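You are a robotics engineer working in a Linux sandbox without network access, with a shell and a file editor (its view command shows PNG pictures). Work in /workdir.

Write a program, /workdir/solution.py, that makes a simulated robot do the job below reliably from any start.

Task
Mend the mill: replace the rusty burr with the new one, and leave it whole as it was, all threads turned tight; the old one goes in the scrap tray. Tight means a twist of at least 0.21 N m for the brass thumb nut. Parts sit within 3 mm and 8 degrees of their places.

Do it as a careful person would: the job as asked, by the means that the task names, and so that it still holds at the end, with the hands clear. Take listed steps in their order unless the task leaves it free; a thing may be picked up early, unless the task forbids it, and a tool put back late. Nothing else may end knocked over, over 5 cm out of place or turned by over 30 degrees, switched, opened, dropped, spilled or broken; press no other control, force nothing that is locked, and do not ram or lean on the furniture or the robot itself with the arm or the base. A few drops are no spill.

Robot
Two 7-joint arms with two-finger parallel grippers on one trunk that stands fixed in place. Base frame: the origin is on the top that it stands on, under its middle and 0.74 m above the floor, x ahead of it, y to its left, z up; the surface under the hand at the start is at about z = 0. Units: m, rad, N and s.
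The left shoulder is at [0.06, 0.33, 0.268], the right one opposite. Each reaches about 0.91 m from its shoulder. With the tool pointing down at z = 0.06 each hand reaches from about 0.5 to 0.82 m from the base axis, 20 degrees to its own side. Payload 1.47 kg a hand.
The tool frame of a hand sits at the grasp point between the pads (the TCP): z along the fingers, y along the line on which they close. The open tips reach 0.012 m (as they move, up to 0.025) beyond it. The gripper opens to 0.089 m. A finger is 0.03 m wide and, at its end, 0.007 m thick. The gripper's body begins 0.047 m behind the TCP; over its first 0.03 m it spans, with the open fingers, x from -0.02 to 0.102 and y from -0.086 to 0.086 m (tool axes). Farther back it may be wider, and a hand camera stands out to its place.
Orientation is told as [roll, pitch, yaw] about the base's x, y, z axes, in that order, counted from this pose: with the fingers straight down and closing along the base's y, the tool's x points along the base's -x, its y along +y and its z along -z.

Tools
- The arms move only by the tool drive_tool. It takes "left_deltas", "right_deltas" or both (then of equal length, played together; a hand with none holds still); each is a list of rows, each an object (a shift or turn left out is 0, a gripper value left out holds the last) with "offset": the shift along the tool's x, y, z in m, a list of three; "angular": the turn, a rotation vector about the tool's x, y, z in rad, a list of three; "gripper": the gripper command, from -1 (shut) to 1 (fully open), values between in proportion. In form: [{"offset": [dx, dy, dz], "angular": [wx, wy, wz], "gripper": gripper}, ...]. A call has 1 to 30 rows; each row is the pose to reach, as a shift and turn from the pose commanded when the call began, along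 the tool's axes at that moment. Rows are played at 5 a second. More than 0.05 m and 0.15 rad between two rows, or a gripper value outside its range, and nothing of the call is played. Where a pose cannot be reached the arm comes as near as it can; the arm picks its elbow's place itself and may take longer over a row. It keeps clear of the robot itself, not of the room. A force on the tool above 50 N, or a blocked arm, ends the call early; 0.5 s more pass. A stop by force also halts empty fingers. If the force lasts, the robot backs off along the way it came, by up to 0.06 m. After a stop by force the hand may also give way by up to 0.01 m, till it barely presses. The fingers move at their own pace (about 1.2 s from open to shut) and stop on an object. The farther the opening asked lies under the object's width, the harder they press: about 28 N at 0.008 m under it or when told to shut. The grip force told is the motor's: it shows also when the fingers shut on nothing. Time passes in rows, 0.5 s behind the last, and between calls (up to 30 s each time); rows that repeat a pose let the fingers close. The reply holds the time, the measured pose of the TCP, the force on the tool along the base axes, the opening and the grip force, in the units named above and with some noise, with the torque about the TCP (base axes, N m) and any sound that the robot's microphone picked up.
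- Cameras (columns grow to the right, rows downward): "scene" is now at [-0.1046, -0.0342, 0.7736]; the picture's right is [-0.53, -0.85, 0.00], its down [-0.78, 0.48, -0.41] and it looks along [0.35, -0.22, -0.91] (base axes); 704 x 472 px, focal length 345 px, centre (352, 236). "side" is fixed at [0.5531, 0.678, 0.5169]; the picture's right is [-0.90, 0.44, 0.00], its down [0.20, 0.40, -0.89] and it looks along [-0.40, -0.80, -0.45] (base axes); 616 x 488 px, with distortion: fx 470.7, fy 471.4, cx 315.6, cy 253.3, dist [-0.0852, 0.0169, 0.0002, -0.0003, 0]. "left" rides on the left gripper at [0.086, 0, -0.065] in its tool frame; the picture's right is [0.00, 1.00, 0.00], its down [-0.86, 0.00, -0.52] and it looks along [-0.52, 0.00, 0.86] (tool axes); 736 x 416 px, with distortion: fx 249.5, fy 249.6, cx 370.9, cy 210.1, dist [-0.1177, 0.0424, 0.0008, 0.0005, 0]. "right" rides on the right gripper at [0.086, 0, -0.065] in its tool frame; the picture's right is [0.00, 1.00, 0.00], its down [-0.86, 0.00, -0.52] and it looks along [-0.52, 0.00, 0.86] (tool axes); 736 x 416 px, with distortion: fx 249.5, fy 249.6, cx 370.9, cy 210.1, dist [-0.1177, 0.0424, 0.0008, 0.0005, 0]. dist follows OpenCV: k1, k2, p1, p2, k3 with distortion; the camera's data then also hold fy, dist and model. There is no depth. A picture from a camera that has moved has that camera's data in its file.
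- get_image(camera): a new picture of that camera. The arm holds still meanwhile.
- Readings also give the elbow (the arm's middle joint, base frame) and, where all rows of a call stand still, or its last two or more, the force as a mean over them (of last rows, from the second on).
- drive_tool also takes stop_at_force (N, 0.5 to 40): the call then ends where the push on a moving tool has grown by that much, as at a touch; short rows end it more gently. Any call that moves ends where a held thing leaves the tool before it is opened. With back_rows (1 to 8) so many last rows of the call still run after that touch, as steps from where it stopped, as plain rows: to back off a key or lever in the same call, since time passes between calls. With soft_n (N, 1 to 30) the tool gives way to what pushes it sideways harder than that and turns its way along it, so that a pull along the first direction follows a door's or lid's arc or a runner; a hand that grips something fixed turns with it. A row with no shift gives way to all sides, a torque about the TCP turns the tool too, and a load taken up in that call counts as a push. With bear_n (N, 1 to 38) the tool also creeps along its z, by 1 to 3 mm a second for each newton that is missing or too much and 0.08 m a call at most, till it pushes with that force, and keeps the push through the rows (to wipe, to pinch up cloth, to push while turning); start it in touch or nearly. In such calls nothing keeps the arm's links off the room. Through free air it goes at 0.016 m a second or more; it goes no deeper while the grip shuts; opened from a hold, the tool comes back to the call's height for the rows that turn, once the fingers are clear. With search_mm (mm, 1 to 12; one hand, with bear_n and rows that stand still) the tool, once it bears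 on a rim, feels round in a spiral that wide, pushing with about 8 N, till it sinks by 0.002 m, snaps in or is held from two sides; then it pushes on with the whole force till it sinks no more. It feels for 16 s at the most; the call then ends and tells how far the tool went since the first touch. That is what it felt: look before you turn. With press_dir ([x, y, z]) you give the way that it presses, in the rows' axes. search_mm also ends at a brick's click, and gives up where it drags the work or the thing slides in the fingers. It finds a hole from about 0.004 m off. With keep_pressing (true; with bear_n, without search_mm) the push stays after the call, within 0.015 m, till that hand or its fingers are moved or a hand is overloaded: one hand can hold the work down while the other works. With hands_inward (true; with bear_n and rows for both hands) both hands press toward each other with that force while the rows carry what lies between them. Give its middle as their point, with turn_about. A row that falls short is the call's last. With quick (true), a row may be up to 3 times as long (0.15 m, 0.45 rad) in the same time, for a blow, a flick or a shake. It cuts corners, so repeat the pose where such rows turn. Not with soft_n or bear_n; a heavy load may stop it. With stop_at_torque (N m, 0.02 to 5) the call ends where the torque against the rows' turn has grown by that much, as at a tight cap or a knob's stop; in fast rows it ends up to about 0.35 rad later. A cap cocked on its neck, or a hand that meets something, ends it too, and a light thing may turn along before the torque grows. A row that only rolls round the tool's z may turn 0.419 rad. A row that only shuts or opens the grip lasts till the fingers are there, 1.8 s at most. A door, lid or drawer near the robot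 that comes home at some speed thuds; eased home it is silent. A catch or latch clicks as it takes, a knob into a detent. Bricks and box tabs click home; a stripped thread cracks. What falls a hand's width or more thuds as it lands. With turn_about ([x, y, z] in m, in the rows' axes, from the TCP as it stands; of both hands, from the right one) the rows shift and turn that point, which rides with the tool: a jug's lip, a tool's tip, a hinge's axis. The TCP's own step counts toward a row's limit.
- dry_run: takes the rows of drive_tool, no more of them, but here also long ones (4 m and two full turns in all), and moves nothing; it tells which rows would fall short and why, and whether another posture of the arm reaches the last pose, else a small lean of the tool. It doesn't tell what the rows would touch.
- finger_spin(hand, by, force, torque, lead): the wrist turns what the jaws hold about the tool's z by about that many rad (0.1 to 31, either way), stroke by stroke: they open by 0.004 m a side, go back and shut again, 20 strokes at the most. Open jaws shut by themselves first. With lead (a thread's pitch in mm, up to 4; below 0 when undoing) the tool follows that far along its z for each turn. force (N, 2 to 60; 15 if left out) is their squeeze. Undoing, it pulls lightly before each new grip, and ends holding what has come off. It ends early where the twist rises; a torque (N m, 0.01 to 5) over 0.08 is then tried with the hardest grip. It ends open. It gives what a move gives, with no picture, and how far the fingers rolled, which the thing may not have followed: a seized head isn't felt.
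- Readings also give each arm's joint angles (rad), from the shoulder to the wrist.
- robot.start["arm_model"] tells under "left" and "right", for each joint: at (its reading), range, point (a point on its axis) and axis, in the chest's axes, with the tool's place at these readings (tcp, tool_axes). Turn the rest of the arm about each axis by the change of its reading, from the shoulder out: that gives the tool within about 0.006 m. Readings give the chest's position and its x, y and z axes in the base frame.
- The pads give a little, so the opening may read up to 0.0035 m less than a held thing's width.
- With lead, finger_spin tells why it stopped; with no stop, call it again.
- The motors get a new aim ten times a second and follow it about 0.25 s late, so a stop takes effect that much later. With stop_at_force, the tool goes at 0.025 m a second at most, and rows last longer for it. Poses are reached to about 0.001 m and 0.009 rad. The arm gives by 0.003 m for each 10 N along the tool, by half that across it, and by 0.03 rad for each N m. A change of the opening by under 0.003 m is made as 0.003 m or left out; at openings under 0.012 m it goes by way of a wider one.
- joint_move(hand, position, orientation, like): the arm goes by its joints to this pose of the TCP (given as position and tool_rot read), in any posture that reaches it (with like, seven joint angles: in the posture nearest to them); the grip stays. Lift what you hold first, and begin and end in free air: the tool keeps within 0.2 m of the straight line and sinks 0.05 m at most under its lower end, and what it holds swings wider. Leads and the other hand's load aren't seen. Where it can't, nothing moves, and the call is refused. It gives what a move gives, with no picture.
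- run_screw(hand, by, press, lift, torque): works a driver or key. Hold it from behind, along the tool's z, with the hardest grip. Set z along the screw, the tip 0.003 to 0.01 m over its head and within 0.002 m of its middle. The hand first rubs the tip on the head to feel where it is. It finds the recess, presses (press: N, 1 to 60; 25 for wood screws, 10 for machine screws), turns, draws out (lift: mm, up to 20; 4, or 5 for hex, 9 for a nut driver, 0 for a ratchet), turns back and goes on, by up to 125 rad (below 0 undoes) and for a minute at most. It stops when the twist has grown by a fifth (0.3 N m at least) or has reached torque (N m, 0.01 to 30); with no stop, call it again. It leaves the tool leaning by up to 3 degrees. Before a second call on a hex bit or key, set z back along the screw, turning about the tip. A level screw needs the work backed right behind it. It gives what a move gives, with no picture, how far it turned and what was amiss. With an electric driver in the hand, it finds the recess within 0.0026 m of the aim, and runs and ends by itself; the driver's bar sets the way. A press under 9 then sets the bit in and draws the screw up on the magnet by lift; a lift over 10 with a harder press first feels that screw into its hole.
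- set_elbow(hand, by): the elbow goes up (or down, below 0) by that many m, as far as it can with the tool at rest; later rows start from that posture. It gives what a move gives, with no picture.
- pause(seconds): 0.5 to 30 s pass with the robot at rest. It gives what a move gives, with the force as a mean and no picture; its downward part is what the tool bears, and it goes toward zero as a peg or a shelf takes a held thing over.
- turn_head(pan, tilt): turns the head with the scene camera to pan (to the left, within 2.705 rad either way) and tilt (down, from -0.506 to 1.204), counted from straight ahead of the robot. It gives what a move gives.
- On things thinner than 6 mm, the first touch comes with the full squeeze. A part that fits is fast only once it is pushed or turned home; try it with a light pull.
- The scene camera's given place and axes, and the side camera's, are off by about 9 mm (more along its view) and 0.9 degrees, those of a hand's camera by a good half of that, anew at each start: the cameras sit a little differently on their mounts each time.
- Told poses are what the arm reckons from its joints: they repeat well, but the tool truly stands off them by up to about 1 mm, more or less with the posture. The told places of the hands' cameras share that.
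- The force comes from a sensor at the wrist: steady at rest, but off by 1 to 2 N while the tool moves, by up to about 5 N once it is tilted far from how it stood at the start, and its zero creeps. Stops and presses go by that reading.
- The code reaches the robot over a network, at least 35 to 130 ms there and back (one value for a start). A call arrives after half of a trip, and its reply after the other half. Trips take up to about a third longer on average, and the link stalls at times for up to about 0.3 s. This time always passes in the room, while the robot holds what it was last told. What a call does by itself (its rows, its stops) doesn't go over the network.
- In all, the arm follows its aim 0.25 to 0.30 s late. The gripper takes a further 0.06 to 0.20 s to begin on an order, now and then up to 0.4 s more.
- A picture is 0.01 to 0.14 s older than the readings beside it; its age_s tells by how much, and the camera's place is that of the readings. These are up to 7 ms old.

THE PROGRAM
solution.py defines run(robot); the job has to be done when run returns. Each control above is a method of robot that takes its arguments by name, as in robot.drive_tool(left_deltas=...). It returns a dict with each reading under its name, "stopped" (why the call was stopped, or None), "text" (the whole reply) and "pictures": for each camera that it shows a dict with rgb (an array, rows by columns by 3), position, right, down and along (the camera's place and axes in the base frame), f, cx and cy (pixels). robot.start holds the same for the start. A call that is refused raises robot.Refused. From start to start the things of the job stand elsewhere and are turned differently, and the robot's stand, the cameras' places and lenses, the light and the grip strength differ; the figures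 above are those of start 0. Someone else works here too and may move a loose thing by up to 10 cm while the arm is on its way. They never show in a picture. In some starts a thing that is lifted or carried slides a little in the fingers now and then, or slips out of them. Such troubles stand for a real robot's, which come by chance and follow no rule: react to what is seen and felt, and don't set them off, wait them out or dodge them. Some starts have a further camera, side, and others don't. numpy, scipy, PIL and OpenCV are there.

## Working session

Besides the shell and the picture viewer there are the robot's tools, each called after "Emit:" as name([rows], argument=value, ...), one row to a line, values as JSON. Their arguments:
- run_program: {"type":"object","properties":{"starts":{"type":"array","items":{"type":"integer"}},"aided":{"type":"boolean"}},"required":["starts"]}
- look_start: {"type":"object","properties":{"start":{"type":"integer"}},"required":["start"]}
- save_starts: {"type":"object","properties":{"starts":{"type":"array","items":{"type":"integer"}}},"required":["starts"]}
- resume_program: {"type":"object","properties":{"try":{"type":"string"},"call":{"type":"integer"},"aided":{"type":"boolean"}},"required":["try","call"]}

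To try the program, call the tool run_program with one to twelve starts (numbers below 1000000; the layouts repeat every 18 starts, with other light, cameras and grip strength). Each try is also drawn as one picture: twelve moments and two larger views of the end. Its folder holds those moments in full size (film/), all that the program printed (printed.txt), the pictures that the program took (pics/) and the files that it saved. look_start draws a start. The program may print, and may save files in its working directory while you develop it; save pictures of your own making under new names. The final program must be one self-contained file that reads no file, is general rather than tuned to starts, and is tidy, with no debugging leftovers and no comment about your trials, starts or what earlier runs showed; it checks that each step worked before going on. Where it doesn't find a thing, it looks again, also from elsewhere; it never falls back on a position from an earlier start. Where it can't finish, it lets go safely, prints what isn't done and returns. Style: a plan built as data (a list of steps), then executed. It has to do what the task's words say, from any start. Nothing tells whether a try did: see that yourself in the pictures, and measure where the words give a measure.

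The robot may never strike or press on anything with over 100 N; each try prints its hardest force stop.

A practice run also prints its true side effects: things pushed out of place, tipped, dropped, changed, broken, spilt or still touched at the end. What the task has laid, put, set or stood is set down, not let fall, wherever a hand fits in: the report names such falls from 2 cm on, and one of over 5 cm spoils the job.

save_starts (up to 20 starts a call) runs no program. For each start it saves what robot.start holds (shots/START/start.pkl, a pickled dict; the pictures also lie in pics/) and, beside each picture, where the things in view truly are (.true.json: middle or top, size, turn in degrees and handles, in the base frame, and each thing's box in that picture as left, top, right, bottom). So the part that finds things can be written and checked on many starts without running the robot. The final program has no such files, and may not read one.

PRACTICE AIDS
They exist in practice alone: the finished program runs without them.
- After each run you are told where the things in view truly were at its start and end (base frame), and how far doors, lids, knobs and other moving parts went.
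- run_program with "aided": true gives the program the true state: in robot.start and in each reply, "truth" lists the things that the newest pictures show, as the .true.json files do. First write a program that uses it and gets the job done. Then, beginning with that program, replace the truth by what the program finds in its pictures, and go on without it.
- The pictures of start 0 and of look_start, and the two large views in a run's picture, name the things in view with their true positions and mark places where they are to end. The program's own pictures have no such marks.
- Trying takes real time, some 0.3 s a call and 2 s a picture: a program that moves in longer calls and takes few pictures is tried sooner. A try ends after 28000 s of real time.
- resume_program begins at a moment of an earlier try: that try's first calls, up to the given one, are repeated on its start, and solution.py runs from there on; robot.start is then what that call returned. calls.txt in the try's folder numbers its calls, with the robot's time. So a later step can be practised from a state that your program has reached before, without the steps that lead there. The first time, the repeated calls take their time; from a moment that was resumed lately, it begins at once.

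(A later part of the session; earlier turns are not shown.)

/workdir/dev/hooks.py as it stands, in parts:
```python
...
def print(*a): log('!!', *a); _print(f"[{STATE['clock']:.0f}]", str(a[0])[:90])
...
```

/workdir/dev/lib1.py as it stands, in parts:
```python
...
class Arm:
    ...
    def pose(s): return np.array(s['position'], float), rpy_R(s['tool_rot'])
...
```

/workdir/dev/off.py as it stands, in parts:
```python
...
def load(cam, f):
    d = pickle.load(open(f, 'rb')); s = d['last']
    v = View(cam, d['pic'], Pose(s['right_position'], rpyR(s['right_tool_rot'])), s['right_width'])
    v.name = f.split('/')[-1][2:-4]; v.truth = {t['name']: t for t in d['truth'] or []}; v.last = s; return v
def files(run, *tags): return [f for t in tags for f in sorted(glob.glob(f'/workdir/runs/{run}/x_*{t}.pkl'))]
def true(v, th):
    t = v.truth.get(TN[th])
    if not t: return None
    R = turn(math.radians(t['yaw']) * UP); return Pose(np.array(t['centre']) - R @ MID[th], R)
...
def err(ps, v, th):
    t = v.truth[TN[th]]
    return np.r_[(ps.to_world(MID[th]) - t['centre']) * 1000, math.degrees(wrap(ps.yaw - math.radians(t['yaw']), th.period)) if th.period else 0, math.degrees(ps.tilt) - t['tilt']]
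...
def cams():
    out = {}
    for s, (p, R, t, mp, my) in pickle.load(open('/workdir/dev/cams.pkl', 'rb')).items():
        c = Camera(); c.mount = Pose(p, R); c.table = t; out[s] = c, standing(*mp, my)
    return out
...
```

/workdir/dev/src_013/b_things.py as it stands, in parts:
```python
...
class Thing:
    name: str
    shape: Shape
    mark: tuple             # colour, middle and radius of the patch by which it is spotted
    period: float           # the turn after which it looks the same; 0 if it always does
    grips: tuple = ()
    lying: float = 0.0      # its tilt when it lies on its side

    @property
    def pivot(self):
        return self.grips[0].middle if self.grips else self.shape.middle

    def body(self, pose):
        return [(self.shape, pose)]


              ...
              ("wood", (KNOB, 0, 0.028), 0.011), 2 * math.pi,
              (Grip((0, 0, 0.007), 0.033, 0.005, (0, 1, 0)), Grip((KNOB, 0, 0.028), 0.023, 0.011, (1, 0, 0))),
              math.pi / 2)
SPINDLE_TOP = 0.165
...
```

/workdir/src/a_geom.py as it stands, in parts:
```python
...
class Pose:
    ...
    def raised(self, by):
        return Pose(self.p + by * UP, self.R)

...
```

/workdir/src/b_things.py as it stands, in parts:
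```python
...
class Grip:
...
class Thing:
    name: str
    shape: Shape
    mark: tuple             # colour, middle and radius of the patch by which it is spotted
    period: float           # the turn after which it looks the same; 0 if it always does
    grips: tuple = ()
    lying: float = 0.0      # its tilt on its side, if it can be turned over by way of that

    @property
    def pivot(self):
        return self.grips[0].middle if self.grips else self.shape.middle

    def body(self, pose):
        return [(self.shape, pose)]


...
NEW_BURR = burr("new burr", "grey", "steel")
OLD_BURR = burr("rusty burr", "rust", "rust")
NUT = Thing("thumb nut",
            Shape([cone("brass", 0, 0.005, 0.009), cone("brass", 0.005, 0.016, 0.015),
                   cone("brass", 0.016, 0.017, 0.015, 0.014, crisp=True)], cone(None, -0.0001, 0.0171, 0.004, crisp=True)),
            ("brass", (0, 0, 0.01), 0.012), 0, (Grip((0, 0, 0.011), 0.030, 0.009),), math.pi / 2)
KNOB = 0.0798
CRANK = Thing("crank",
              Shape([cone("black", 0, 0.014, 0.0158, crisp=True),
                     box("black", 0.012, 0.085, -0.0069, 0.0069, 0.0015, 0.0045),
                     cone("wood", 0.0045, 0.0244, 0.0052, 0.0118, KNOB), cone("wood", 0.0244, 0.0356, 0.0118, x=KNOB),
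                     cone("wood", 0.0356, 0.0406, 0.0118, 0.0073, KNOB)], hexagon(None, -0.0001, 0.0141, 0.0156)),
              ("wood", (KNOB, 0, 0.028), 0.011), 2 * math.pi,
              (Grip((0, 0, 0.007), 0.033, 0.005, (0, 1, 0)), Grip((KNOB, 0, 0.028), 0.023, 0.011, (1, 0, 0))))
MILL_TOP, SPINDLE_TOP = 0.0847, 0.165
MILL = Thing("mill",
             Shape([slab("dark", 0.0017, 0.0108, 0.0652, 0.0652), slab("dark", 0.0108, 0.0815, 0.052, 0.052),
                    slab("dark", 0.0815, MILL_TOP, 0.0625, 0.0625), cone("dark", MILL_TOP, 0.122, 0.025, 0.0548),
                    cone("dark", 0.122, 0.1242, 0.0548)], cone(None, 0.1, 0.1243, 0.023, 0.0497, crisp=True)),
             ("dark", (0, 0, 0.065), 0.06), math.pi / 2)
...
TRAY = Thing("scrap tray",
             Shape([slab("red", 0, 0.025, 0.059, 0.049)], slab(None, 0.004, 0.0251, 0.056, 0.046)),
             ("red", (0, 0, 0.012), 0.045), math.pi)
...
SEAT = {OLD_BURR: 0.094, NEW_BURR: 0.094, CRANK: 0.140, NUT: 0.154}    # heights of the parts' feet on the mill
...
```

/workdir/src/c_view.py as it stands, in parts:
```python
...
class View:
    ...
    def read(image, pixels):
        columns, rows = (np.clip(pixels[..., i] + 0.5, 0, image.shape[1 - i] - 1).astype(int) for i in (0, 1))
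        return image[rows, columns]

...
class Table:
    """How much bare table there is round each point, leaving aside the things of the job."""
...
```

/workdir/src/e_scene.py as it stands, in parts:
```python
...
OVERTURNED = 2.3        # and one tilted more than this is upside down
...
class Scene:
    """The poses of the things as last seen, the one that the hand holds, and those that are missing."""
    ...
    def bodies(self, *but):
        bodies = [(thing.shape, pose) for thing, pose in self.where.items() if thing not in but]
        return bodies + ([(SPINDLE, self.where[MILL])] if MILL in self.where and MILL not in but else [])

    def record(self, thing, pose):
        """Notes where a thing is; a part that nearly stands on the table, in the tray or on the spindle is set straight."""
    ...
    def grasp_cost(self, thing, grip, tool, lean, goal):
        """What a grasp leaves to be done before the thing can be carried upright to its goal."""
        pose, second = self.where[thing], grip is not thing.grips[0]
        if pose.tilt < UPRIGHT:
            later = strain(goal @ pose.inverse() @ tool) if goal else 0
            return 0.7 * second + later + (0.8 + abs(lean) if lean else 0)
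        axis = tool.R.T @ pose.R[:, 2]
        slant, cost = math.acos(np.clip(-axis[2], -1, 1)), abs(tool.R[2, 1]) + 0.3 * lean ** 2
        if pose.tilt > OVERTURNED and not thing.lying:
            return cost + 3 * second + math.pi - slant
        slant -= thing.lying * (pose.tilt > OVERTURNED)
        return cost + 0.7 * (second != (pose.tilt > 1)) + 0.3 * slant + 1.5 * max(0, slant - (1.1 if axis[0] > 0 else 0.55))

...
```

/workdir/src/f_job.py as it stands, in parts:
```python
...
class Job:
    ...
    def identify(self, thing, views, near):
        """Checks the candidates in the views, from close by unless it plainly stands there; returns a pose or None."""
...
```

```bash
        rests += [(thing.lying + more, 2 + abs(more)) for more in np.arange(-2, 3) * 0.15 if thing.lying]
        for (rest, cost), (rank, spot), twist in itertools.product(rests, enumerate(spots), np.arange(-7, 8) * 0.37):
            if not -UPRIGHT < slant - rest < 1.2:
                continue
            tool = plumb(*spot, twist) @ Pose(R=turn(unit(righting) * (slant - rest)))
            part = tool @ self.in_hand
            tool = tool.shifted((spot - part.to_world(thing.shape.middle)) * (1, 1, 0))
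            tool = tool.raised(spot[2] - part.to_world(thing.shape.corners)[:, 2].min())
            fall = max(0, spot[2] - self.hand(tool, opening)[:, 2].min())
            outward = level(bearing(spot - SHOULDER))
            cost += 0.1 * rank + 40 * fall + 5 * (fall > 0.014) + 0.3 * (slant - rest) ** 2 + strain(tool)
            cost += 0.4 * max(0, tool.R[:, 2] @ outward) - 0.3 * part.R[:, 2] @ outward
            found.append((cost + 0.1 * abs(abs(twist) - 1.5) * (thing is CRANK), tool.raised(fall)))
        ranked = [(cost + self.crowding(tool, wide, others), tool) for cost, tool in cheapest(found, 150)]
        return [tool for _, tool in cheapest(ranked)]
EOF
cat > src/f_job.py <<'EOF'


# ------------------------------------------------------------------ the job

SURVEY = [(0.40, -0.25, -0.2), (0.36, -0.5, 0.0), (0.36, 0.05, -0.6)]      # x, y and twist of the survey's views
WIDER_SURVEY = [(0.25, 0.16, 1.0), (0.52, -0.2, 2.4), (0.5, -0.5, -2.0), (0.2, -0.55, -0.8)]
SURVEY_HEIGHT = 0.38
SEEN, SURE = 0.3, 0.42  # how well a fit has to be borne out: where the thing is expected, and anywhere
STROKE = 5.4            # how far the wrist turns the nut at a time
ADVANCE = PITCH * STROKE / (2 * math.pi)
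TIGHT = 0.33            # N m
HANDOVER = Pose((0.30, -0.17, 0.35), np.array([[0.0, 1, 0], [1, 0, 0], [0, 0, -1]]))        # the crank, upside down
ON_KNOB = Pose((KNOB + 0.016, 0, 0.021), np.array([[0.0, 0, -1], [-1, 0, 0], [0, 1, 0]]))   # the left tool on it
KNOB_HEIGHT = 0.039


class Job:
    def __init__(self, robot):
        self.robot, self.camera, self.scene = robot, Camera(), Scene()
        self.arm, self.left = Arm(robot, "right"), Arm(robot, "left")

    # ---- moving

    def route(self, goal):
        """The lowest arc to the goal that is clear of everything, or else the least hazardous."""
        arcs = []
        for height in np.arange(0.1, 0.34, 0.02):
            arc = self.arm.arc(goal, height)
            arcs.append((np.mean([self.scene.hazard(pose, self.arm.opening) for pose in arc[::2] + arc[-1:]]), arc))
            if not arcs[-1][0]:
                break
        return cheapest(arcs)[0][1]

    def go(self, goal):
        self.arm.travel(self.route(goal), goal)

    def first_in_reach(self, tools):
        """The index of the first of these tool poses that the arm can get to."""
        for k, tool in enumerate(tools[:40]):
            way = approach(tool)
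            arc = self.arm.arc(way[0], 0.24)
            if self.arm.reaches(arc[::3] + arc[-1:] + way):
                return k
        self.straighten()
        raise Setback("the arm cannot get there")

    def straighten(self):
        radius, azimuth, *_ = to_polar(self.arm.tool)
        goal = from_polar(np.clip(radius, 0.32, 0.42), azimuth, 0.33, 0.0)
        self.go(goal)
        self.arm.straighten(goal)

    # ---- seeing

    def view(self):
        picture = self.robot.get_image(camera="right")["pictures"]["right"]
        return View(self.camera, picture, self.arm.tool, self.arm.opening)

    def views_from(self, tools):
        views = []
        for tool in tools:
            arc = self.route(tool)
            if self.arm.reaches(arc):
                self.arm.travel(arc, tool)
                views.append(self.view())
        return views

    def sweep(self, places):
        return self.views_from([plumb(x, y, SURVEY_HEIGHT, twist) for x, y, twist in places])

    def look_round(self, point, above=0.11):
        """Views of a point from three sides, from as near as is safe."""
        radius, azimuth = np.clip(gap(point, SHOULDER), 0.25, 0.6), bearing(point - SHOULDER)
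        places = grid(radius - np.array([0, 0.05, 0.1]), np.linspace(min(point[2] + above, 0.33), 0.33, 8))
        tools = [min((from_polar(reach, azimuth, z, twist) for reach, z in places),
                     key=lambda tool: self.scene.hazard(tool, self.arm.opening))
                 for twist in ((-0.8, 0, 0.8) if radius < 0.27 else (-1.6, 0, 1.6))]
        return self.views_from(tools if self.arm.twist < 0 else tools[::-1])

    def candidates(self, thing, views, near):
        """Places where the views suggest that the thing may be: on the table, or on the mill."""
        scene, (_, middle, radius) = self.scene, thing.mark
        places = table_places(0.016 if thing.grips else middle[2], 0.005)
        places = places[scene.table.room(places) > -0.03 - radius]
        if thing.grips:
            steps = np.arange(-18, 19) * 0.005
            places = np.vstack([places, grid(steps, steps, np.arange(0.095, 0.19, 0.01)) + scene.where[MILL].p])
        for shape, pose in scene.bodies(thing):
            places = places[shape.distance(pose.to_local(places)) > 0.004]
        doubt = 4 * np.maximum(0, -radius - scene.table.room(places))
        if near is not None:
            doubt += 0.3 * np.linalg.norm((places - near)[:, :2], axis=1)
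        return sightings(views, thing, places, scene.bodies(thing), 3, doubt)

    def identify(self, thing, views, near):
        """Checks the candidates in the views, from close by unless it plainly stands there; returns a pose or None."""
        others, guesses = self.scene.bodies(thing), []
        for place in self.candidates(thing, views, near):
            nearest = sorted(views, key=lambda view: np.linalg.norm(view.eye.p - place))[:4]
            pose, credit = recognise(nearest, thing, place, others)
            if credit > SURE and pose.tilt < UPRIGHT:
                return pose
            guesses.append((-credit, pose.to_world(thing.mark[1]) if credit > SEEN else place))
            if credit > SURE:
                break
        for _, place in cheapest(guesses, 2):
            if close := self.look_round(place):
                pose, credit = recognise(close, thing, place, others)
                if credit > SEEN:
                    return pose
        return None

    def search(self, thing, near=None, views=()):
        """Looks for a thing: in the given views, round where it was last and round the mill, then all over the table."""
        rounds = [lambda: views, lambda: self.look_round(near, 0.22) if near is not None else (),
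                  lambda: self.look_round(self.scene.where[MILL].p, 0.3), lambda: self.sweep(SURVEY),
                  lambda: self.sweep(WIDER_SURVEY)]
        for look in rounds:
            if (seen := look()) and (pose := self.identify(thing, seen, near)):
                return pose
        raise Setback(f"the {thing.name} is not to be seen")

    def find(self, thing):
        if thing not in self.scene.where:
            self.scene.record(thing, self.search(thing, self.scene.lost.get(thing)))
        return self.scene.where[thing]

    def measure(self, view, thing, play, axes=np.eye(3)):
        scene = self.scene
        others = scene.bodies(thing) + (scene.held.body(view.tool @ scene.in_hand) if scene.held else [])
        return track([view], thing, scene.where[thing], play, others, axes)

    def confirm_mill(self, view, slack=0.0):
        """Measures the mill anew, taking a shift under slack for noise; if it is not there, looks for it."""
        old = self.scene.where[MILL]
        pose, credit = self.measure(view, MILL, ON_TABLE)
        if credit < SEEN:
            self.scene.move_mill(self.search(MILL, old.p))
            raise Setback("the mill is not where it was")
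        if max(apart(pose, old) * np.array([1, 0.06])) > slack:
            self.scene.move_mill(pose)
        return self.scene.where[MILL]

    def confirm(self, thing, least=SEEN):
        """Measures a thing anew where it should be; if it is not there, forgets it."""
        scene, view = self.scene, self.view()
        if scene.on_spindle(thing):
            self.confirm_mill(view, 0.0015)
            pose, credit = self.measure(view, thing, SAGGING if thing is CRANK else ON_SPINDLE, scene.where[thing].R)
        else:
            pose, credit = self.measure(view, thing, ON_TABLE)
        if credit < (least / 2 if scene.on_mill(thing) else least):
            scene.forget(thing)
            raise Setback(f"the {thing.name} is not where it was")
        scene.record(thing, pose)
        return scene.where[thing]

    def check_hold(self, view):
        """Measures how the part sits in the fingers; a tilt too small to be sure of is left out."""
        scene = self.scene
        before = view.tool @ scene.in_hand
        pose, credit = track([view], scene.held, before, IN_HAND, (), view.tool.R)
        if np.linalg.norm(between(before.R[:, 2], pose.R[:, 2])) < 0.045:
            pose, credit = track([view], scene.held, before, IN_HAND * (1, 1, 1, 0, 0, 1), (), view.tool.R)
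        if credit > SEEN:
            scene.in_hand = view.tool.inverse() @ pose

    # ---- handling

    def grasp(self, thing, goal=None, by_sight=True):
        """Closes the fingers on a thing, following it by sight on the way down."""
        scene, arm = self.scene, self.arm
        planned = self.find(thing)
        grasps = scene.grasps(thing, goal)
        tool, grip = grasps[self.first_in_reach([tool for tool, _ in grasps])]
        arm.set_jaws(grip.width + JAW_PLAY)
        self.go(approach(tool)[0])
        for stage in (1, 2):
            pose = self.confirm(thing, SEEN / stage) if by_sight else planned
            tool = tool.shifted(pose.to_world(grip.middle) - planned.to_world(grip.middle))
            if grip.across or pose.tilt > UPRIGHT:
                tool = tool.turned(rotvec(pose.R @ planned.R.T) * UP, pose.to_world(grip.middle))
            planned = pose
            if arm.touch(approach(tool)[stage], 6, 0.005) and apart(arm.tool, tool)[0] > 0.005:
                scene.forget(thing)
                raise Setback(f"the fingers met something on the way to the {thing.name}")
        arm.set_jaws(0)
        if not -0.004 < arm.opening - grip.width < 0.003:
            scene.forget(thing)
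            raise Setback(f"the fingers did not close on the {thing.name} as they should")

    def take(self, thing):
        """Notes that the thing between the fingers now goes with the hand."""
        scene, arm = self.scene, self.arm
        scene.held, scene.in_hand, arm.hold = thing, arm.tool.inverse() @ scene.where.pop(thing), arm.opening

    def pick(self, thing, goal=None):
        scene, arm = self.scene, self.arm
        self.find(thing)
        if thing is NUT and scene.on_mill(NUT) and not scene.on_spindle(NUT):
            self.lay_aside(CRANK)
        self.grasp(thing, goal)
        if thing is NUT and scene.on_spindle(NUT):
            self.undo_thread()
        lift = scene.way_out(thing)
        self.take(thing)
        if arm.touch(arm.aim.shifted(lift), 12, 0.005):
            raise Setback(f"the {thing.name} is caught")
        if arm.aim.R[2, 2] > -0.99:
            arm.line(arm.aim.advanced(-0.08))
        if thing is CRANK and scene.in_hand.tilt < math.pi - OVERTURNED:
            self.turn_over()

    def release(self):
        """Opens the fingers and draws the hand back."""
        scene, arm = self.scene, self.arm
        scene.record(scene.held, arm.tool @ scene.in_hand)
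        scene.held = None
        arm.set_jaws(arm.opening + JAW_PLAY)
        arm.follow([pose for a, b in itertools.pairwise(approach(arm.aim)[::-1]) for pose in straight(a, b, 0.02)])

    def set_down(self, spots):
        """Sets the held thing down, upright if it can be, and sees where it has come to rest."""
        scene, arm, thing = self.scene, self.arm, self.scene.held
        self.check_hold(self.view())
        tools = scene.placings(spots, arm.opening)
        tool = tools[self.first_in_reach(tools)]
        self.go(approach(tool)[0])
        arm.line(tool.raised(0.03))
        if not arm.touch(tool.raised(-0.015), 3):
            raise Setback(f"the {thing.name} did not touch down")
        self.release()
        pose = scene.where[thing]
        if pose.tilt < 0.6:
            scene.record(thing, pose.turned(between(pose.R[:, 2], UP)).at_height(0))
        try:
            self.confirm(thing)
        except Setback:
            self.find(thing)
        if tool.R[2, 2] > -0.95:
            self.straighten()

    def turn_over(self):
        """Has the left hand roll the crank, which hangs upside down, and takes it back upright."""
        scene, arm, left, hold = self.scene, self.arm, self.left, HANDOVER @ ON_KNOB
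        self.check_hold(self.view())
        self.go(HANDOVER @ scene.in_hand.inverse())
        try:
            left.set_jaws(KNOB_HEIGHT + JAW_PLAY)
            left.travel(left.arc(hold.advanced(-0.08), SURVEY_HEIGHT), hold.advanced(-0.08))
            left.touch(hold, 6, 0.005)
            left.set_jaws(0)
            if abs(left.opening - KNOB_HEIGHT) > 0.004:
                raise Setback("the left hand did not get hold of the crank")
            self.release()
            scene.forget(CRANK)
            left.hold = left.opening
            left.roll(math.pi, 0.2)
            scene.record(CRANK, left.tool @ ON_KNOB.inverse())
            self.grasp(CRANK, by_sight=False)
            self.take(CRANK)
        finally:
            left.set_jaws(KNOB_HEIGHT + JAW_PLAY)
            left.line(left.aim.advanced(-0.08))
            self.park_left_arm()

    def take_upright(self, thing, goal=None):
        """Gets a thing into the hand so that it hangs upright from a plumb tool, by its first grip."""
        scene = self.scene
        for _ in range(5):
            self.pick(thing, goal)
            pivot = scene.in_hand.to_world(thing.pivot)
            if math.pi - scene.in_hand.tilt < UPRIGHT and math.hypot(*pivot[:2]) < 0.01 and pivot[2] < 0.027:
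                return
            self.set_down(scene.free_spots(self.arm.tool.p))
        raise Setback(f"the {thing.name} will not stand upright")

    def hover(self, goals):
        """Carries the part to just above the spindle, lined up with the handiest of its poses on the mill."""
        scene, above = self.scene, SPINDLE_TOP + 0.012
        goal = min(goals, key=lambda goal: strain(scene.where[MILL] @ goal @ scene.in_hand.inverse()))
        self.go(scene.where[MILL] @ goal.at_height(above) @ scene.in_hand.inverse())
        view = self.view()
        self.check_hold(view)
        if math.pi - scene.in_hand.tilt > 2 * UPRIGHT:
            raise Setback(f"the {scene.held.name} has tilted in the fingers")
        tool = self.confirm_mill(view) @ goal @ scene.in_hand.inverse()
        self.arm.line(tool.raised(above - goal.p[2]))
        return tool

    def lower(self, tool, tolerance):
        """Lowers the part till it bears, feeling for the hole if it stays too high."""
        arm = self.arm
        for feel in (True, True, False):
            arm.touch(Pose(np.append(arm.aim.p[:2], tool.p[2] - 0.005), arm.aim.R), 4)
            if arm.tool.p[2] < tool.p[2] + tolerance:
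                return
            if feel:
                arm.drive([{}] * 3, bear_n=5, search_mm=3)
        raise Setback(f"the {self.scene.held.name} does not go down")

    def check_seat(self, part):
        self.confirm(part)
        if not self.scene.is_seated(part):
            raise Setback(f"the {part.name} is not in its place")

    # ---- the thread

    def regrip(self, twist, rise=0.0):
        """Takes the nut anew, with the wrist wound to this twist, and notes that it will move by rise."""
        scene, arm, (grip,) = self.scene, self.arm, NUT.grips
        x, y, z = scene.where[NUT].to_world(grip.middle)
        arm.set_jaws(grip.width + 0.01)
        arm.roll(twist - arm.twist)
        arm.line(plumb(x, y, z + tip_reach(grip.width) - grip.bite, arm.twist))
        arm.set_jaws(0)
        if abs(arm.opening - grip.width) > 0.003:
            scene.forget(NUT)
            raise Setback("the thumb nut is not between the fingers")
        scene.where[NUT] = scene.where[NUT].at_height(np.clip(scene.where[NUT].p[2] + rise, SEAT[NUT], SPINDLE_TOP))

    def is_caught(self):
        """Whether the thread holds the nut against a light pull."""
        start = self.arm.aim
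        caught = self.arm.touch(start.raised(0.005), 4, 0.002)
        if caught:
            self.arm.line(start)
        return caught

    def undo_thread(self):
        scene, arm = self.scene, self.arm
        for stroke in range(14):
            start = arm.aim
            if not self.is_caught():
                scene.where[NUT] = scene.where[NUT].shifted(arm.aim.p - start.p)
                return
            self.regrip(-STROKE / 2, ADVANCE)
            slowly = 0 if stroke else 0.2
            if (slowly and arm.roll(slowly, 0.02)) or arm.roll(STROKE - slowly, rise=ADVANCE):
                break
        raise Setback("the thumb nut does not come off")

    # ---- the steps of the plan

    def park_left_arm(self):
        goal = from_polar(0.3, 0.62, 0.44, -2.2, shoulder=self.left.shoulder)
        self.left.travel(self.left.arc(goal, goal.p[2]), goal)

    def survey(self):
        """Finds the mill, sets the camera's mount right on it, and finds the tray and the new burr."""
        self.scene = scene = Scene()
        arm = self.arm
        arm.line(arm.aim.at_height(max(arm.aim.p[2], SURVEY_HEIGHT)))
        arm.straighten(plumb(*SURVEY[0][:2], SURVEY_HEIGHT, SURVEY[0][2]))
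        views = self.sweep(SURVEY + (WIDER_SURVEY if self.camera.mount else []))
        mill = spot_mill(views)
        if mill is None:
            raise Setback("the mill is not to be seen")
        arm.set_jaws(0.05)
        for height, twist in ((0.31, 2.0), (0.24, 0.0), (0.205, -2.0)):
            goal = plumb(*mill.p[:2], height, twist)
            arm.travel(arm.arc(goal, height), goal)
            views.append(self.view())
            mill = centre_on_nut(views, mill)
            if views[-1].patch("brass", mill.to_world((SEAT[NUT] + 0.011) * UP), 0.016) is None:
                raise Setback("the thumb nut is not to be seen")
        mill, quality = fit(views, whole_mill(mill), mill, ON_TABLE, (), (10, 8, 6, 4, 3, 3, 2, 1.5), calibrate=True)
        if quality < 0.45:
            raise Setback("the mill is not seen clearly")
        scene.where = {MILL: mill} | {part: mill.raised(SEAT[part]) for part in (OLD_BURR, CRANK, NUT)}
        scene.table = Table(views, scene.bodies())
        for thing in (TRAY, NEW_BURR):
            scene.record(thing, self.search(thing, views=views))
        scene.table = Table(views, scene.bodies())

    def lay_aside(self, thing):
        scene = self.scene
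        if not scene.on_table(thing):
            self.pick(thing)
            self.set_down(scene.free_spots(self.arm.tool.p))
        if not scene.on_table(thing):
            raise Setback(f"the {thing.name} is not on the table")

    def scrap(self, thing):
        scene = self.scene
        if not scene.in_tray(thing):
            self.take_upright(thing)
            self.go(plumb(*scene.where[TRAY].p[:2], 0.18, 0.0))
            try:
                self.confirm(TRAY)
            except Setback:
                self.find(TRAY)
            self.set_down([scene.where[TRAY].p + TRAY_FLOOR * UP])
        if not scene.in_tray(thing):
            raise Setback(f"the {thing.name} is not in the tray")

    def seat_burr(self, burr):
        self.take_upright(burr)
        self.lower(self.hover([standing(0, 0, SEAT[burr], k * burr.period) for k in range(6)]), 0.004)
        self.release()
        self.arm.line(self.arm.aim.at_height(0.2))
        self.check_seat(burr)

    def seat_crank(self):
        """Puts the crank on the burr's hexagon and turns both to where the crank stood, taking up the play."""
        scene, arm = self.scene, self.arm
        self.take_upright(CRANK, scene.where[MILL].raised(SEAT[CRANK]))
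        offset = wrap(scene.where[NEW_BURR].yaw - scene.where[MILL].yaw, NEW_BURR.period)
        self.lower(self.hover([standing(0, 0, SEAT[CRANK], offset)]), 0.004)
        mill = scene.where[MILL]
        stops = [arm.aim] + [arm.aim.turned((by - offset) * UP, mill.p) for by in (-0.035, 0.105, 0.02)]
        arm.follow([pose for a, b in itertools.pairwise(stops) for pose in straight(a, b, angle_step=0.03)],
                   stop_at_torque=0.3)
        scene.record(NEW_BURR, mill.raised(SEAT[NEW_BURR]))
        self.release()
        self.check_seat(CRANK)

    def start_nut(self):
        """Sets the nut on the spindle and turns it till the thread holds it."""
        scene, arm = self.scene, self.arm
        if scene.on_mill(NUT) and not scene.on_spindle(NUT):
            self.lay_aside(NUT)
        if not scene.is_seated(CRANK):
            self.seat_crank()
        self.take_upright(NUT)
        mill = scene.where[MILL]
        wound = (mill.inverse() @ plumb(*mill.p, STROKE / 2) @ scene.in_hand).yaw
        self.lower(self.hover([standing(0, 0, SPINDLE_TOP, wound)]), 0.002)
        arm.drive([{}] * 5, bear_n=3)
        axis = scene.where[MILL].p
        for _ in range(2):
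            arm.follow([arm.aim.turned(-k * STROKE / 40 * UP, axis) for k in range(1, 21)], bear_n=3)
        if not self.is_caught():
            raise Setback("the thread does not take the thumb nut")
        self.release()

    def tighten(self):
        """Runs the nut down, and twists it till it has borne the torque twice running."""
        scene, arm, borne = self.scene, self.arm, 0
        self.grasp(NUT)
        for _ in range(12):
            self.regrip(STROKE / 2, -ADVANCE)
            near = scene.where[NUT].p[2] < SEAT[NUT] + 2 * ADVANCE
            if arm.roll(-STROKE, 0.12 if near else 0.4, -ADVANCE, stop_at_torque=0.1):
                break
        for _ in range(8):
            self.regrip(1.0)
            borne = borne + 1 if arm.roll(-0.6, 0.02, stop_at_torque=TIGHT) and "torque" in arm.stop else 0
            if borne == 2:
                arm.set_jaws(0.05)
                arm.line(arm.aim.at_height(0.24))
                return
        raise Setback("the thumb nut does not get tight")

    def inspect(self):
        scene = self.scene
        self.go(plumb(*scene.where[MILL].p[:2], 0.24, 0.0))
        for part in (CRANK, NUT):
            self.check_seat(part)
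        if abs(wrap(scene.where[CRANK].yaw - scene.where[MILL].yaw)) > math.radians(8):
            raise Setback("the crank does not stand as it stood")

    def withdraw(self):
        self.go(plumb(*self.arm.tool.p[:2], SURVEY_HEIGHT, 0.0))

    # ---- when things go wrong

    def empty_hand(self):
        """Finds out whether the part is still in the hand, gets the hand clear, and sets the part down."""
        scene, arm = self.scene, self.arm
        if scene.held:
            arm.set_jaws(0)
            arm.hold = arm.opening if arm.opening > 0.005 else None
            if not arm.hold:
                scene.lost[scene.held], scene.held = arm.tool.p * (1, 1, 0), None
        if not scene.held:
            arm.set_jaws(max(arm.opening + JAW_PLAY, 0.05))
        blocked = scene.hazard(arm.tool, arm.opening) and arm.touch(arm.aim.raised(0.05), 15, 0.005)
        if scene.held and blocked:
            self.release()
        elif scene.held:
            self.set_down(scene.free_spots(arm.tool.p))

    def attempt(self, action, *things):
        """Carries out a step; after each setback it empties the hand, finds what is lost and takes the step up again."""
        for number in range(10):
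            try:
                if number:
                    self.empty_hand()
                    for thing in list(self.scene.lost):
                        self.find(thing)
                action(self, *things)
                return True
            except (Setback, self.robot.Refused) as setback:
                print(f"setback: {setback}")
        return False

    def let_go(self):
        self.scene.lost.clear()
        self.attempt(Job.empty_hand)
        self.attempt(Job.withdraw)


PLAN = [
    ("move the left arm out of the way", Job.park_left_arm),
    ("find the mill, the scrap tray and the new burr", Job.survey),
    ("unscrew the thumb nut and lay it aside", Job.lay_aside, NUT),
    ("lift the crank off and lay it aside", Job.lay_aside, CRANK),
    ("put the rusty burr in the scrap tray", Job.scrap, OLD_BURR),
    ("put the new burr on the spindle", Job.seat_burr, NEW_BURR),
    ("put the crank back on", Job.seat_crank),
    ("start the thumb nut on its thread", Job.start_nut),
    ("screw the thumb nut tight", Job.tighten),
    ("check that the mill is whole", Job.inspect),
    ("take the hand away", Job.withdraw),
]


def run(robot):
    job = Job(robot)
    for number, (_, action, *things) in enumerate(PLAN):
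        if not job.attempt(action, *things):
            job.let_go()
            print("Not done: " + "; ".join(step[0] for step in PLAN[number:]))
            return
    print("The mill is mended.")
EOF
dev/mk.sh dev/hooks.py; cat dev/t4.py dev/t5.py dev/t6.py dev/t10.py
```

```text
1568 solution.py
from off import *
out = {}; ref = pickle.load(open('cal.pkl','rb'))
for s in STARTS:
    t0 = time.time(); cam = Camera(); V = [load(cam, f) for f in files(f'012_start{s}', 's0', 's1', 's2', 'm0', 'm1', 'm2', 'm3', 'm4')]
    W = V[:3]; masks = [v.clear() for v in W]; nom = cam.mount
    xy = lambda z, st=0.008: grid(np.arange(0, 0.7, st), np.arange(-0.75, 0.45, st), [z])
    C = sightings(W, MILL, xy(0.065), 3); sh = grid(*[np.arange(-0.04, 0.041, 0.005)] * 2, [0]); best = []
    for c in C:
        for yaw in np.arange(0, 6.28, 0.15):
            m = standing(c[0], c[1], 0, yaw); sc = likeness(W, masks, whole(m), sh, edges=False); best.append((sc.max(), m.shifted(sh[sc.argmax()])))
    sc, m = max(best, key=lambda b: b[0]); e0 = err(m, V[3], MILL); t1 = time.time()
    m = centre_on_nut(V[:4], m); e1 = err(m, V[3], MILL)
    m = centre_on_nut(V[:7], m); e2 = err(m, V[3], MILL); d2 = (nom.inverse() @ cam.mount).p
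    m, q = fit(V[:7], whole(m), m, ON_TABLE, reaches=(10, 8, 6, 4, 3, 2), calibrate=True)
    m, q = fit(V, whole(m), m, ON_TABLE, calibrate=True)
    print(s, len(C), round(sc, 2), e0[[0, 1, 3]], e1[:2], e2[:2], err(m, V[3], MILL)[[0, 1, 3]], round(q, 2), d2 * 1000, (nom.inverse() @ cam.mount).p * 1000, np.array(ref[s][3:6]) * 1000, f'{t1-t0:.1f}s {time.time()-t1:.1f}s')
    out[s] = (cam.mount.p, cam.mount.R, cam.table, m.p, m.yaw)
pickle.dump(out, open('cams.pkl', 'wb'))
from off import *
ims=[]
for s,(cam,m) in cams().items():
    V = [load(cam, f) for f in files(f'012_start{s}', 's0', 's1', 's2', 'm0', 'm1', 'm2', 'm3')]
    xy = lambda z, st=0.008: grid(np.arange(0, 0.7, st), np.arange(-0.75, 0.45, st), [z])
    t0=time.time()
    tr = {th: next(true(v, th) for v in V if true(v, th)) for th in (TRAY, NEW_BURR)}
    T = Table(V, whole(m)[:1] + [(th.shape, p) for th, p in tr.items()])
    im = cv2.applyColorMap(np.clip(T.rooms*1500+60,0,255).astype(np.uint8)*(T.rooms>0), cv2.COLORMAP_VIRIDIS)[::-1,::-1]
    im = cv2.resize(im,None,fx=2.4,fy=2.4); px=lambda p:(int((0.7-p[1])*240),int((0.9-p[0])*240))
    cv2.circle(im,px(m.p),15,(0,0,0),1)
    for p in tr.values(): cv2.circle(im,px(p.p),5,(0,0,255),1)
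    cv2.putText(im,str(s),(4,14),0,0.5,(255,255,255)); ims.append(im)
    print(s, end=' ')
    T0 = Table(V, whole(m)[:1])
    for th in (TRAY, NEW_BURR):
        P = xy(th.mark[1][2], 0.005); P = P[T0.room(P) > -0.02 - th.mark[2]]
        C = sightings(V, th, P, whole(m), 6)
        ps, q = recognise(V, th, C[0], whole(m))
        v = next(v for v in V if true(v, th))
        print([round(gap(c, tr[th].p) * 1000) for c in C], err(ps, v, th), round(q,2), end=' ')
    print(f'{time.time()-t0:.1f}s')
sheet(ims,4)
from off import *
ims=[]
for s,(cam,m) in cams().items():
    V = [load(cam, f) for f in files(f'012_start{s}', 's0', 's1', 's2', 'm0', 'm1', 'm2', 'm3')]
    xy = lambda z, st=0.008: grid(np.arange(0, 0.7, st), np.arange(-0.75, 0.45, st), [z])
    t0=time.time()
    tr = {th: next(true(v, th) for v in V if true(v, th)) for th in (TRAY, NEW_BURR)}
    T = Table(V, whole(m)[:1] + [(th.shape, p) for th, p in tr.items()])
    im = cv2.applyColorMap(np.clip(T.rooms*1500+60,0,255).astype(np.uint8)*(T.rooms>0), cv2.COLORMAP_VIRIDIS)[::-1,::-1]
    im = cv2.resize(im,None,fx=2.4,fy=2.4); px=lambda p:(int((0.7-p[1])*240),int((0.9-p[0])*240))
    cv2.circle(im,px(m.p),15,(0,0,0),1)
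    for p in tr.values(): cv2.circle(im,px(p.p),5,(0,0,255),1)
    cv2.putText(im,str(s),(4,14),0,0.5,(255,255,255)); ims.append(im)
sheet(ims,4)
from off import *
cam,m=cams()[0]
V = [load(cam, f) for f in files('012_start0', 's0', 's1', 's2', 'm0', 'm1', 'm2', 'm3')]
t0=time.time(); print(spot_mill(V[:3]).p*1000, time.time()-t0)
sc=Scene(); sc.where={MILL:m}|{p:m.raised(SEAT[p]) for p in (OLD_BURR,CRANK,NUT)}
for th in (TRAY,NEW_BURR): sc.where[th]=next(true(v, th) for v in V if true(v, th))
sc.table=Table(V,sc.bodies())
def show(th,n=3):
    t0=time.time(); G=sc.grasps(th); print(th.name,len(G),f'{time.time()-t0:.1f}s')
    for t,g in G[:n]: print('   ',np.round(to_polar(t),3).tolist(),g.width)
    return G[0][0]
def place(th,t):
    p=sc.where.pop(th); sc.held=th; sc.in_hand=t.inverse()@p
    t0=time.time(); S=sc.free_spots(t.p); P=sc.placings(S,th.grips[0].width); print('  place',len(P),np.round(S,2).tolist(),f'{time.time()-t0:.1f}s')
    for t in P[:3]: print('      ',np.round(to_polar(t),3).tolist(), round((t@sc.in_hand).tilt,2), round((t@sc.in_hand).to_world(th.shape.corners)[:,2].min(),4))
    sc.held=None; sc.where[th]=P[0]@sc.in_hand
for th in (NUT,CRANK,OLD_BURR,NEW_BURR): place(th,show(th))
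def lie(th,tilt,way,x,y):
    p=Pose((x,y,0),turn(way*UP)@turn([tilt,0,0])); sc.where[th]=p.raised(-p.to_world(th.shape.corners)[:,2].min())
for th,tilt in ((NEW_BURR,1.77),(NUT,1.57),(NUT,3.14),(CRANK,1.5)):
  for way in (0,2):
    lie(th,tilt,way,0.4,-0.25); print('tilt',tilt,end=' '); place(th,show(th,2))
```

```bash
cd /workdir/dev; export OMP_NUM_THREADS=1; cat > t15.py <<'EOF'
from off import *
class J(Job):
    def __init__(s): s.scene=Scene(); s.looks=0
    def look_round(s,*a): s.looks+=1; return []
_r=recognise
def recognise(views,thing,place,others):
    t0=time.time(); p,c=_r(views,thing,place,others); print(f'    rec {thing.name} at',place*1000,'->',p.p*1000,f't{math.degrees(p.tilt):.0f} c{c:.2f} {time.time()-t0:.1f}s'); return p,c
if __name__=='__main__':
  for s,(cam,m) in cams().items():
    V = [load(cam, f) for f in files(f'012_start{s}', 's0', 's1', 's2', 'm0', 'm1', 'm2')]
    j=J(); sc=j.scene; sc.where={MILL:m}|{p:m.raised(SEAT[p]) for p in (OLD_BURR,CRANK,NUT)}; sc.table=Table(V,sc.bodies())
    for th in (TRAY,NEW_BURR):
        p=j.identify(th,V,None); v=next(v for v in V if true(v,th))
        if p: sc.record(th,p)
        print(s,th.name,p and err(sc.where[th],v,th),j.looks)
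EOF
python3 t15.py
```

```text
0 scrap tray [ 0.3 -1.  -0.5 -0.   0. ] 0
0 new burr [ 0.4  0.5 -0.5  1.3  0. ] 0
1 scrap tray None 2
1 new burr [ 0.3 -0.3 -0.5 -1.8  0. ] 2
2 scrap tray [ 0.3 -2.6 -0.5 -0.3  0. ] 0
2 new burr [ 1.  -0.5 -0.5 -1.3  0. ] 0
3 scrap tray [ 0.8  0.3 -0.5 -0.1  0. ] 0
3 new burr [ 0.2 -0.1 -0.5 -0.8  0. ] 0
5 scrap tray [-1.3 -1.1 -0.5 -0.6  0. ] 0
5 new burr [-0.2  0.1 -0.5  0.4  0. ] 0
8 scrap tray None 2
8 new burr [ 0.3  0.1 -0.5 -0.2  0. ] 2
9 scrap tray [ 0.4  1.  -0.5  0.1  0. ] 0
9 new burr [-0.4  0.1 -0.5  1.2  0. ] 0
10 scrap tray [ 0.2 -2.  -0.5 -0.6  0. ] 0
10 new burr [-0.9 -0.4 -0.5  3.1  0. ] 0
12 scrap tray None 2
12 new burr [-0.7 -0.  -0.5  4.8  0. ] 2
13 scrap tray None 2
13 new burr [-0.1  0.3 -0.5 -0.1  0. ] 2
15 scrap tray None 2
15 new burr [-0.4 -0.  -0.5  4.7  0. ] 2
16 scrap tray None 2
16 new burr [-0.3  1.5 -0.5  0.8  0. ] 2
```

```bash
cd /workdir/dev; export OMP_NUM_THREADS=1; python3 t10.py
```

```text
[196. -74.   0.] 0.969752311706543
thumb nut 12 0.1s
    [0.294, 1.082, 0.181, -0.063, 0.0, 0.0] 0.03
    [0.294, 1.082, 0.181, 0.199, 0.0, 0.0] 0.03
    [0.294, 1.082, 0.181, -0.325, 0.0, 0.0] 0.03
  place 120 [[0.42, -0.45, 0.0], [0.42, -0.53, 0.0], [0.42, -0.61, 0.0], [0.26, 0.15, 0.0]] 0.1s
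       [0.379, -0.322, 0.027, 0.0, 0.0, 0.0] 0.0 -0.0
       [0.379, -0.322, 0.027, -0.37, 0.0, 0.0] 0.0 -0.0
       [0.379, -0.322, 0.027, 0.37, 0.0, 0.0] 0.0 -0.0
crank 13 0.1s
    [0.294, 1.082, 0.167, 1.246, 0.0, 0.0] 0.033
    [0.294, 1.082, 0.167, -1.896, 0.0, 0.0] 0.033
    [0.279, 0.808, 0.182, -0.05, 0.0, 0.0] 0.023
  place 120 [[0.26, 0.15, 0.0], [0.48, -0.65, 0.0], [0.14, 0.15, 0.0], [0.44, -0.25, 0.0]] 0.1s
       [0.525, 1.104, 0.027, -1.408, 0.0, 0.0] 0.0 -0.0
       [0.525, 1.248, 0.027, 1.408, 0.0, 0.0] 0.0 -0.0
       [0.538, 1.239, 0.027, 1.047, 0.0, 0.0] 0.0 -0.0
rusty burr 20 0.1s
    [0.294, 1.082, 0.15, -0.063, 0.0, 0.0] 0.023
    [0.294, 1.082, 0.15, 0.199, 0.0, 0.0] 0.023
    [0.294, 1.082, 0.15, 0.461, 0.0, 0.0] 0.023
  place 120 [[0.48, -0.65, 0.0], [0.44, -0.25, 0.0], [0.2, -0.69, 0.0], [0.28, -0.69, 0.0]] 0.1s
       [0.528, -0.651, 0.056, 0.0, 0.0, 0.0] 0.0 0.0
       [0.528, -0.651, 0.056, 0.37, 0.0, 0.0] 0.0 0.0
       [0.528, -0.651, 0.056, -0.37, 0.0, 0.0] 0.0 0.0
new burr 17 0.1s
    [0.235, 0.426, 0.057, -0.129, 0.0, 0.0] 0.023
    [0.235, 0.426, 0.057, 0.133, 0.0, 0.0] 0.023
    [0.235, 0.426, 0.057, -0.391, 0.0, 0.0] 0.023
  place 120 [[0.34, -0.25, 0.0], [0.42, -0.25, 0.0], [0.2, -0.69, 0.0], [0.28, -0.69, 0.0]] 0.1s
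       [0.291, 0.278, 0.056, 0.0, 0.0, 0.0] 0.0 0.0
       [0.291, 0.278, 0.056, 0.37, 0.0, 0.0] 0.0 0.0
       [0.291, 0.278, 0.056, -0.37, 0.0, 0.0] 0.0 0.0
tilt 1.77 new burr 35 0.3s
    [0.341, 0.083, 0.031, -1.654, 0.598, -0.05] 0.023
    [0.342, 0.094, 0.031, -1.665, 0.448, -0.042] 0.023
  place 150 [[0.34, -0.25, 0.0], [0.42, -0.25, 0.0], [0.28, -0.69, 0.0], [0.2, -0.69, 0.0]] 0.2s
       [0.297, 0.212, 0.049, 1.916, 1.101, 0.396] 0.0 0.0
       [0.29, 0.208, 0.049, 1.55, 1.17, -0.024] 0.0 0.0
       [0.375, 0.166, 0.049, 1.902, 1.106, 0.381] 0.0 0.0
tilt 1.77 new burr 44 0.4s
    [0.388, 0.251, 0.029, 0.178, -0.0, -0.0] 0.023
    [0.39, 0.252, 0.029, 0.177, -0.026, 0.148] 0.023
  place 150 [[0.34, -0.25, 0.0], [0.42, -0.25, 0.0], [0.28, -0.69, 0.0], [0.2, -0.69, 0.0]] 0.2s
       [0.302, 0.278, 0.029, 0.0, 0.0, 0.0] 1.77 0.0
       [0.302, 0.265, 0.029, -0.357, 0.0, 0.0] 1.77 0.0
       [0.302, 0.292, 0.029, 0.357, 0.0, 0.0] 1.77 0.0
tilt 1.57 thumb nut 29 0.3s
    [0.345, 0.178, 0.031, -1.749, 0.443, -0.08] 0.03
    [0.345, 0.168, 0.031, -1.739, 0.592, -0.101] 0.03
  place 150 [[0.42, -0.45, 0.0], [0.42, -0.37, 0.0], [0.5, -0.49, 0.0], [0.4, -0.53, 0.0]] 0.2s
       [0.378, -0.364, 0.025, 1.522, 1.119, -0.054] 0.0 0.0064
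       [0.367, -0.153, 0.025, 1.892, 1.063, 0.354] 0.0 0.0064
       [0.361, -0.155, 0.025, 1.524, 1.119, -0.052] 0.0 0.0064
tilt 1.57 thumb nut 36 0.2s
    [0.362, 0.238, 0.031, 0.191, -0.028, 0.147] 0.03
    [0.365, 0.24, 0.03, 0.19, -0.057, 0.295] 0.03
  place 150 [[0.42, -0.45, 0.0], [0.42, -0.37, 0.0], [0.5, -0.49, 0.0], [0.4, -0.53, 0.0]] 0.2s
       [0.379, -0.356, 0.026, 1.514, 1.058, -0.06] 0.36 0.0049
       [0.361, -0.146, 0.026, 1.516, 1.058, -0.059] 0.36 0.0049
       [0.37, -0.298, 0.026, -0.764, -0.733, -0.766] 0.36 0.0049
tilt 3.14 thumb nut 120 2.3s
    [0.352, 0.219, 0.03, -1.005, 0.379, 0.242] 0.03
    [0.351, 0.218, 0.03, -1.265, 0.429, 0.136] 0.03
  place 150 [[0.42, -0.45, 0.0], [0.42, -0.37, 0.0], [0.5, -0.49, 0.0], [0.4, -0.53, 0.0]] 0.2s
       [0.366, -0.287, 0.029, -0.775, -0.574, -0.585] 1.87 0.0008
       [0.366, -0.357, 0.029, 0.775, 0.574, -0.585] 1.87 0.0008
       [0.371, -0.368, 0.029, 1.156, 0.75, -0.33] 1.87 0.0008
tilt 3.14 thumb nut 120 3.0s
    [0.353, 0.22, 0.03, -0.838, 0.335, 0.3] 0.03
    [0.351, 0.218, 0.03, -1.098, 0.401, 0.204] 0.03
  place 150 [[0.42, -0.45, 0.0], [0.42, -0.37, 0.0], [0.5, -0.49, 0.0], [0.4, -0.53, 0.0]] 0.3s
       [0.366, -0.287, 0.029, -0.775, -0.574, -0.586] 1.87 0.0008
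       [0.366, -0.357, 0.029, 0.775, 0.574, -0.586] 1.87 0.0008
       [0.371, -0.368, 0.029, 1.156, 0.75, -0.33] 1.87 0.0008
tilt 1.5 crank 14 0.1s
    [0.422, 0.107, 0.032, -1.678, 0.447, -0.048] 0.023
    [0.423, 0.114, 0.031, -1.684, 0.298, -0.034] 0.023
  place 150 [[0.26, 0.15, 0.0], [0.28, -0.69, 0.0], [0.2, -0.69, 0.0], [0.12, -0.69, 0.0]] 0.3s
       [0.552, 1.233, 0.036, -1.167, -0.965, -0.413] 0.0 -0.0
       [0.464, -1.053, 0.036, -2.19, -0.855, 0.609] 0.0 -0.0
       [0.466, -1.018, 0.036, -1.854, -1.008, 0.294] 0.0 -0.0
tilt 1.5 crank 21 0.1s
    [0.361, 0.46, 0.031, -0.031, -0.018, -0.6] 0.023
    [0.371, 0.459, 0.032, -0.03, -0.0, 0.0] 0.023
  place 60 [[0.26, 0.15, 0.0], [0.28, -0.69, 0.0], [0.2, -0.69, 0.0], [0.14, 0.15, 0.0]] 0.1s
       [0.513, 1.257, 0.03, 0.289, 0.0, 0.0] 2.1 0.0
       [0.543, 1.244, 0.03, -0.438, 0.0, 0.0] 2.1 0.0
       [0.528, 1.255, 0.03, -0.079, 0.0, 0.0] 2.1 0.0
```

```bash
cd /workdir; python3 - <<'EOF'
p='src/b_things.py'; s=open(p).read()
s=s.replace('''# its tilt on its side, if it can be turned over by way of that''','''# its tilt when it lies on its side''')
s=s.replace('''Grip((KNOB, 0, 0.028), 0.023, 0.011, (1, 0, 0))))''','''Grip((KNOB, 0, 0.028), 0.023, 0.011, (1, 0, 0))),
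              math.pi / 2)''')
open(p,'w').write(s)
p='src/e_scene.py'; s=open(p).read()
s=s.replace('''if pose.tilt > OVERTURNED and not thing.lying:''','''if pose.tilt > OVERTURNED and thing is CRANK:''')
s=s.replace('''        rests += [(thing.lying + more, 2 + abs(more)) for more in np.arange(-2, 3) * 0.15 if thing.lying]
''','''        if thing is not CRANK or abs(self.in_hand.R[1, 0]) > 0.8:
            rests += [(thing.lying + more, 2 + 2 * abs(more)) for more in (0, -0.15, 0.15)]
''')
open(p,'w').write(s)
EOF
cd dev; export OMP_NUM_THREADS=1; sed -i 's/^_r=recognise/import off\n_r=recognise/; s/^if __name__/off.recognise=recognise\nif __name__/' t15.py; python3 t15.py | grep -v "new burr \["
```

```text
    rec scrap tray at [ 240. -465.   12.] -> [ 240.3 -491.     0. ] t0 c0.42 0.5s
0 scrap tray [ 0.3 -1.  -0.5 -0.   0. ] 0
    rec new burr at [ 280. -230.   16.] -> [ 274.4 -232.5    0.2] t0 c0.69 2.4s
    rec scrap tray at [ 355. -230.   12.] -> [ 341.3 -241.7    0. ] t0 c0.42 0.4s
    rec scrap tray at [ 315. -285.   12.] -> [ 340.5 -258.3   -0. ] t0 c0.32 0.4s
    rec scrap tray at [ 295. -205.   12.] -> [ 330.2 -233.3    0. ] t0 c0.23 0.3s
1 scrap tray None 2
    rec new burr at [425. -55.  16.] -> [421.3 -60.3   0.3] t1 c0.73 2.1s
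    rec scrap tray at [ 340. -470.   12.] -> [ 340.3 -492.6    0. ] t0 c0.48 0.5s
2 scrap tray [ 0.3 -2.6 -0.5 -0.3  0. ] 0
    rec new burr at [ 250. -290.   16.] -> [ 250.  -294.5    0.5] t0 c0.70 2.4s
    rec scrap tray at [ 355. -160.   12.] -> [ 336.8 -175.7    0. ] t0 c0.49 0.5s
3 scrap tray [ 0.8  0.3 -0.5 -0.1  0. ] 0
    rec new burr at [25. 35. 16.] -> [38.5 37.2 24. ] t106 c0.30 1.9s
    rec new burr at [320. -15.  16.] -> [308.2  -8.1  -0. ] t0 c0.66 2.0s
    rec scrap tray at [ 305. -530.   12.] -> [ 288.7 -541.1    0. ] t0 c0.43 0.4s
5 scrap tray [-1.3 -1.1 -0.5 -0.6  0. ] 0
    rec new burr at [ 260. -410.   16.] -> [ 256.8 -412.9   -0.1] t0 c0.67 1.9s
    rec scrap tray at [ 255. -370.   12.] -> [ 241.1 -391.8    0. ] t0 c0.38 0.4s
    rec scrap tray at [ 255. -435.   12.] -> [ 241.6 -404.8    0. ] t0 c0.27 0.3s
    rec scrap tray at [ 195. -400.   12.] -> [ 230.5 -382.5    0. ] t0 c0.24 0.3s
8 scrap tray None 2
    rec new burr at [ 250. -250.   16.] -> [ 250.3 -255.9    0.8] t1 c0.64 2.1s
    rec scrap tray at [ 345. -455.   12.] -> [ 330.4 -441.     0. ] t0 c0.43 0.5s
9 scrap tray [ 0.4  1.  -0.5  0.1  0. ] 0
    rec new burr at [ 190. -430.   16.] -> [ 183.6 -435.9    1. ] t1 c0.66 2.2s
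    rec scrap tray at [ 390. -250.   12.] -> [ 396.2 -270.     0. ] t0 c0.49 0.6s
10 scrap tray [ 0.2 -2.  -0.5 -0.6  0. ] 0
    rec new burr at [ 300. -395.   16.] -> [ 296.1 -397.4    1.5] t0 c0.62 1.8s
    rec scrap tray at [ 355. -115.   12.] -> [ 340.6 -141.2    0. ] t0 c0.41 0.6s
    rec scrap tray at [ 350. -180.   12.] -> [ 329.6 -149.6    0. ] t0 c0.29 0.5s
    rec scrap tray at [ 295. -145.   12.] -> [ 327.1 -141.1    0. ] t0 c0.26 0.5s
12 scrap tray None 2
    rec new burr at [385.  85.  16.] -> [386.3  93.    1.3] t0 c0.51 2.5s
    rec scrap tray at [ 255. -470.   12.] -> [ 240.5 -489.9    0. ] t0 c0.40 0.5s
    rec scrap tray at [ 255. -540.   12.] -> [ 241.4 -506.     0. ] t0 c0.22 0.4s
    rec scrap tray at [ 200. -505.   12.] -> [ 237.7 -491.2    0. ] t0 c0.31 0.4s
13 scrap tray None 2
    rec new burr at [ 175. -245.   16.] -> [ 170.9 -248.7    0.4] t0 c0.61 2.0s
    rec scrap tray at [ 310. -180.   12.] -> [ 291.2 -190.9    0. ] t0 c0.40 0.4s
    rec scrap tray at [ 275. -235.   12.] -> [ 290.7 -199.9    0. ] t0 c0.27 0.3s
    rec scrap tray at [ 245. -165.   12.] -> [ 279.5 -183.     0. ] t0 c0.21 0.3s
15 scrap tray None 2
    rec new burr at [390. 175.  16.] -> [393.6 186.    0.2] t1 c0.71 1.6s
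    rec scrap tray at [ 305. -440.   12.] -> [ 289.6 -438.7    0. ] t0 c0.41 0.4s
    rec scrap tray at [ 250. -405.   12.] -> [ 280.3 -426.9    0. ] t0 c0.22 0.3s
    rec scrap tray at [ 255. -485.   12.] -> [ 288.6 -452.3    0. ] t0 c0.23 0.3s
16 scrap tray None 2
    rec new burr at [ 455. -210.   16.] -> [ 458.5 -210.7    4.8] t23 c0.06 1.8s
    rec new burr at [ 455. -175.   16.] -> [ 460.3 -216.8   29.5] t116 c0.08 1.7s
    rec new burr at [ 335. -335.   16.] -> [ 328.7 -334.5    0.9] t0 c0.53 1.7s
```

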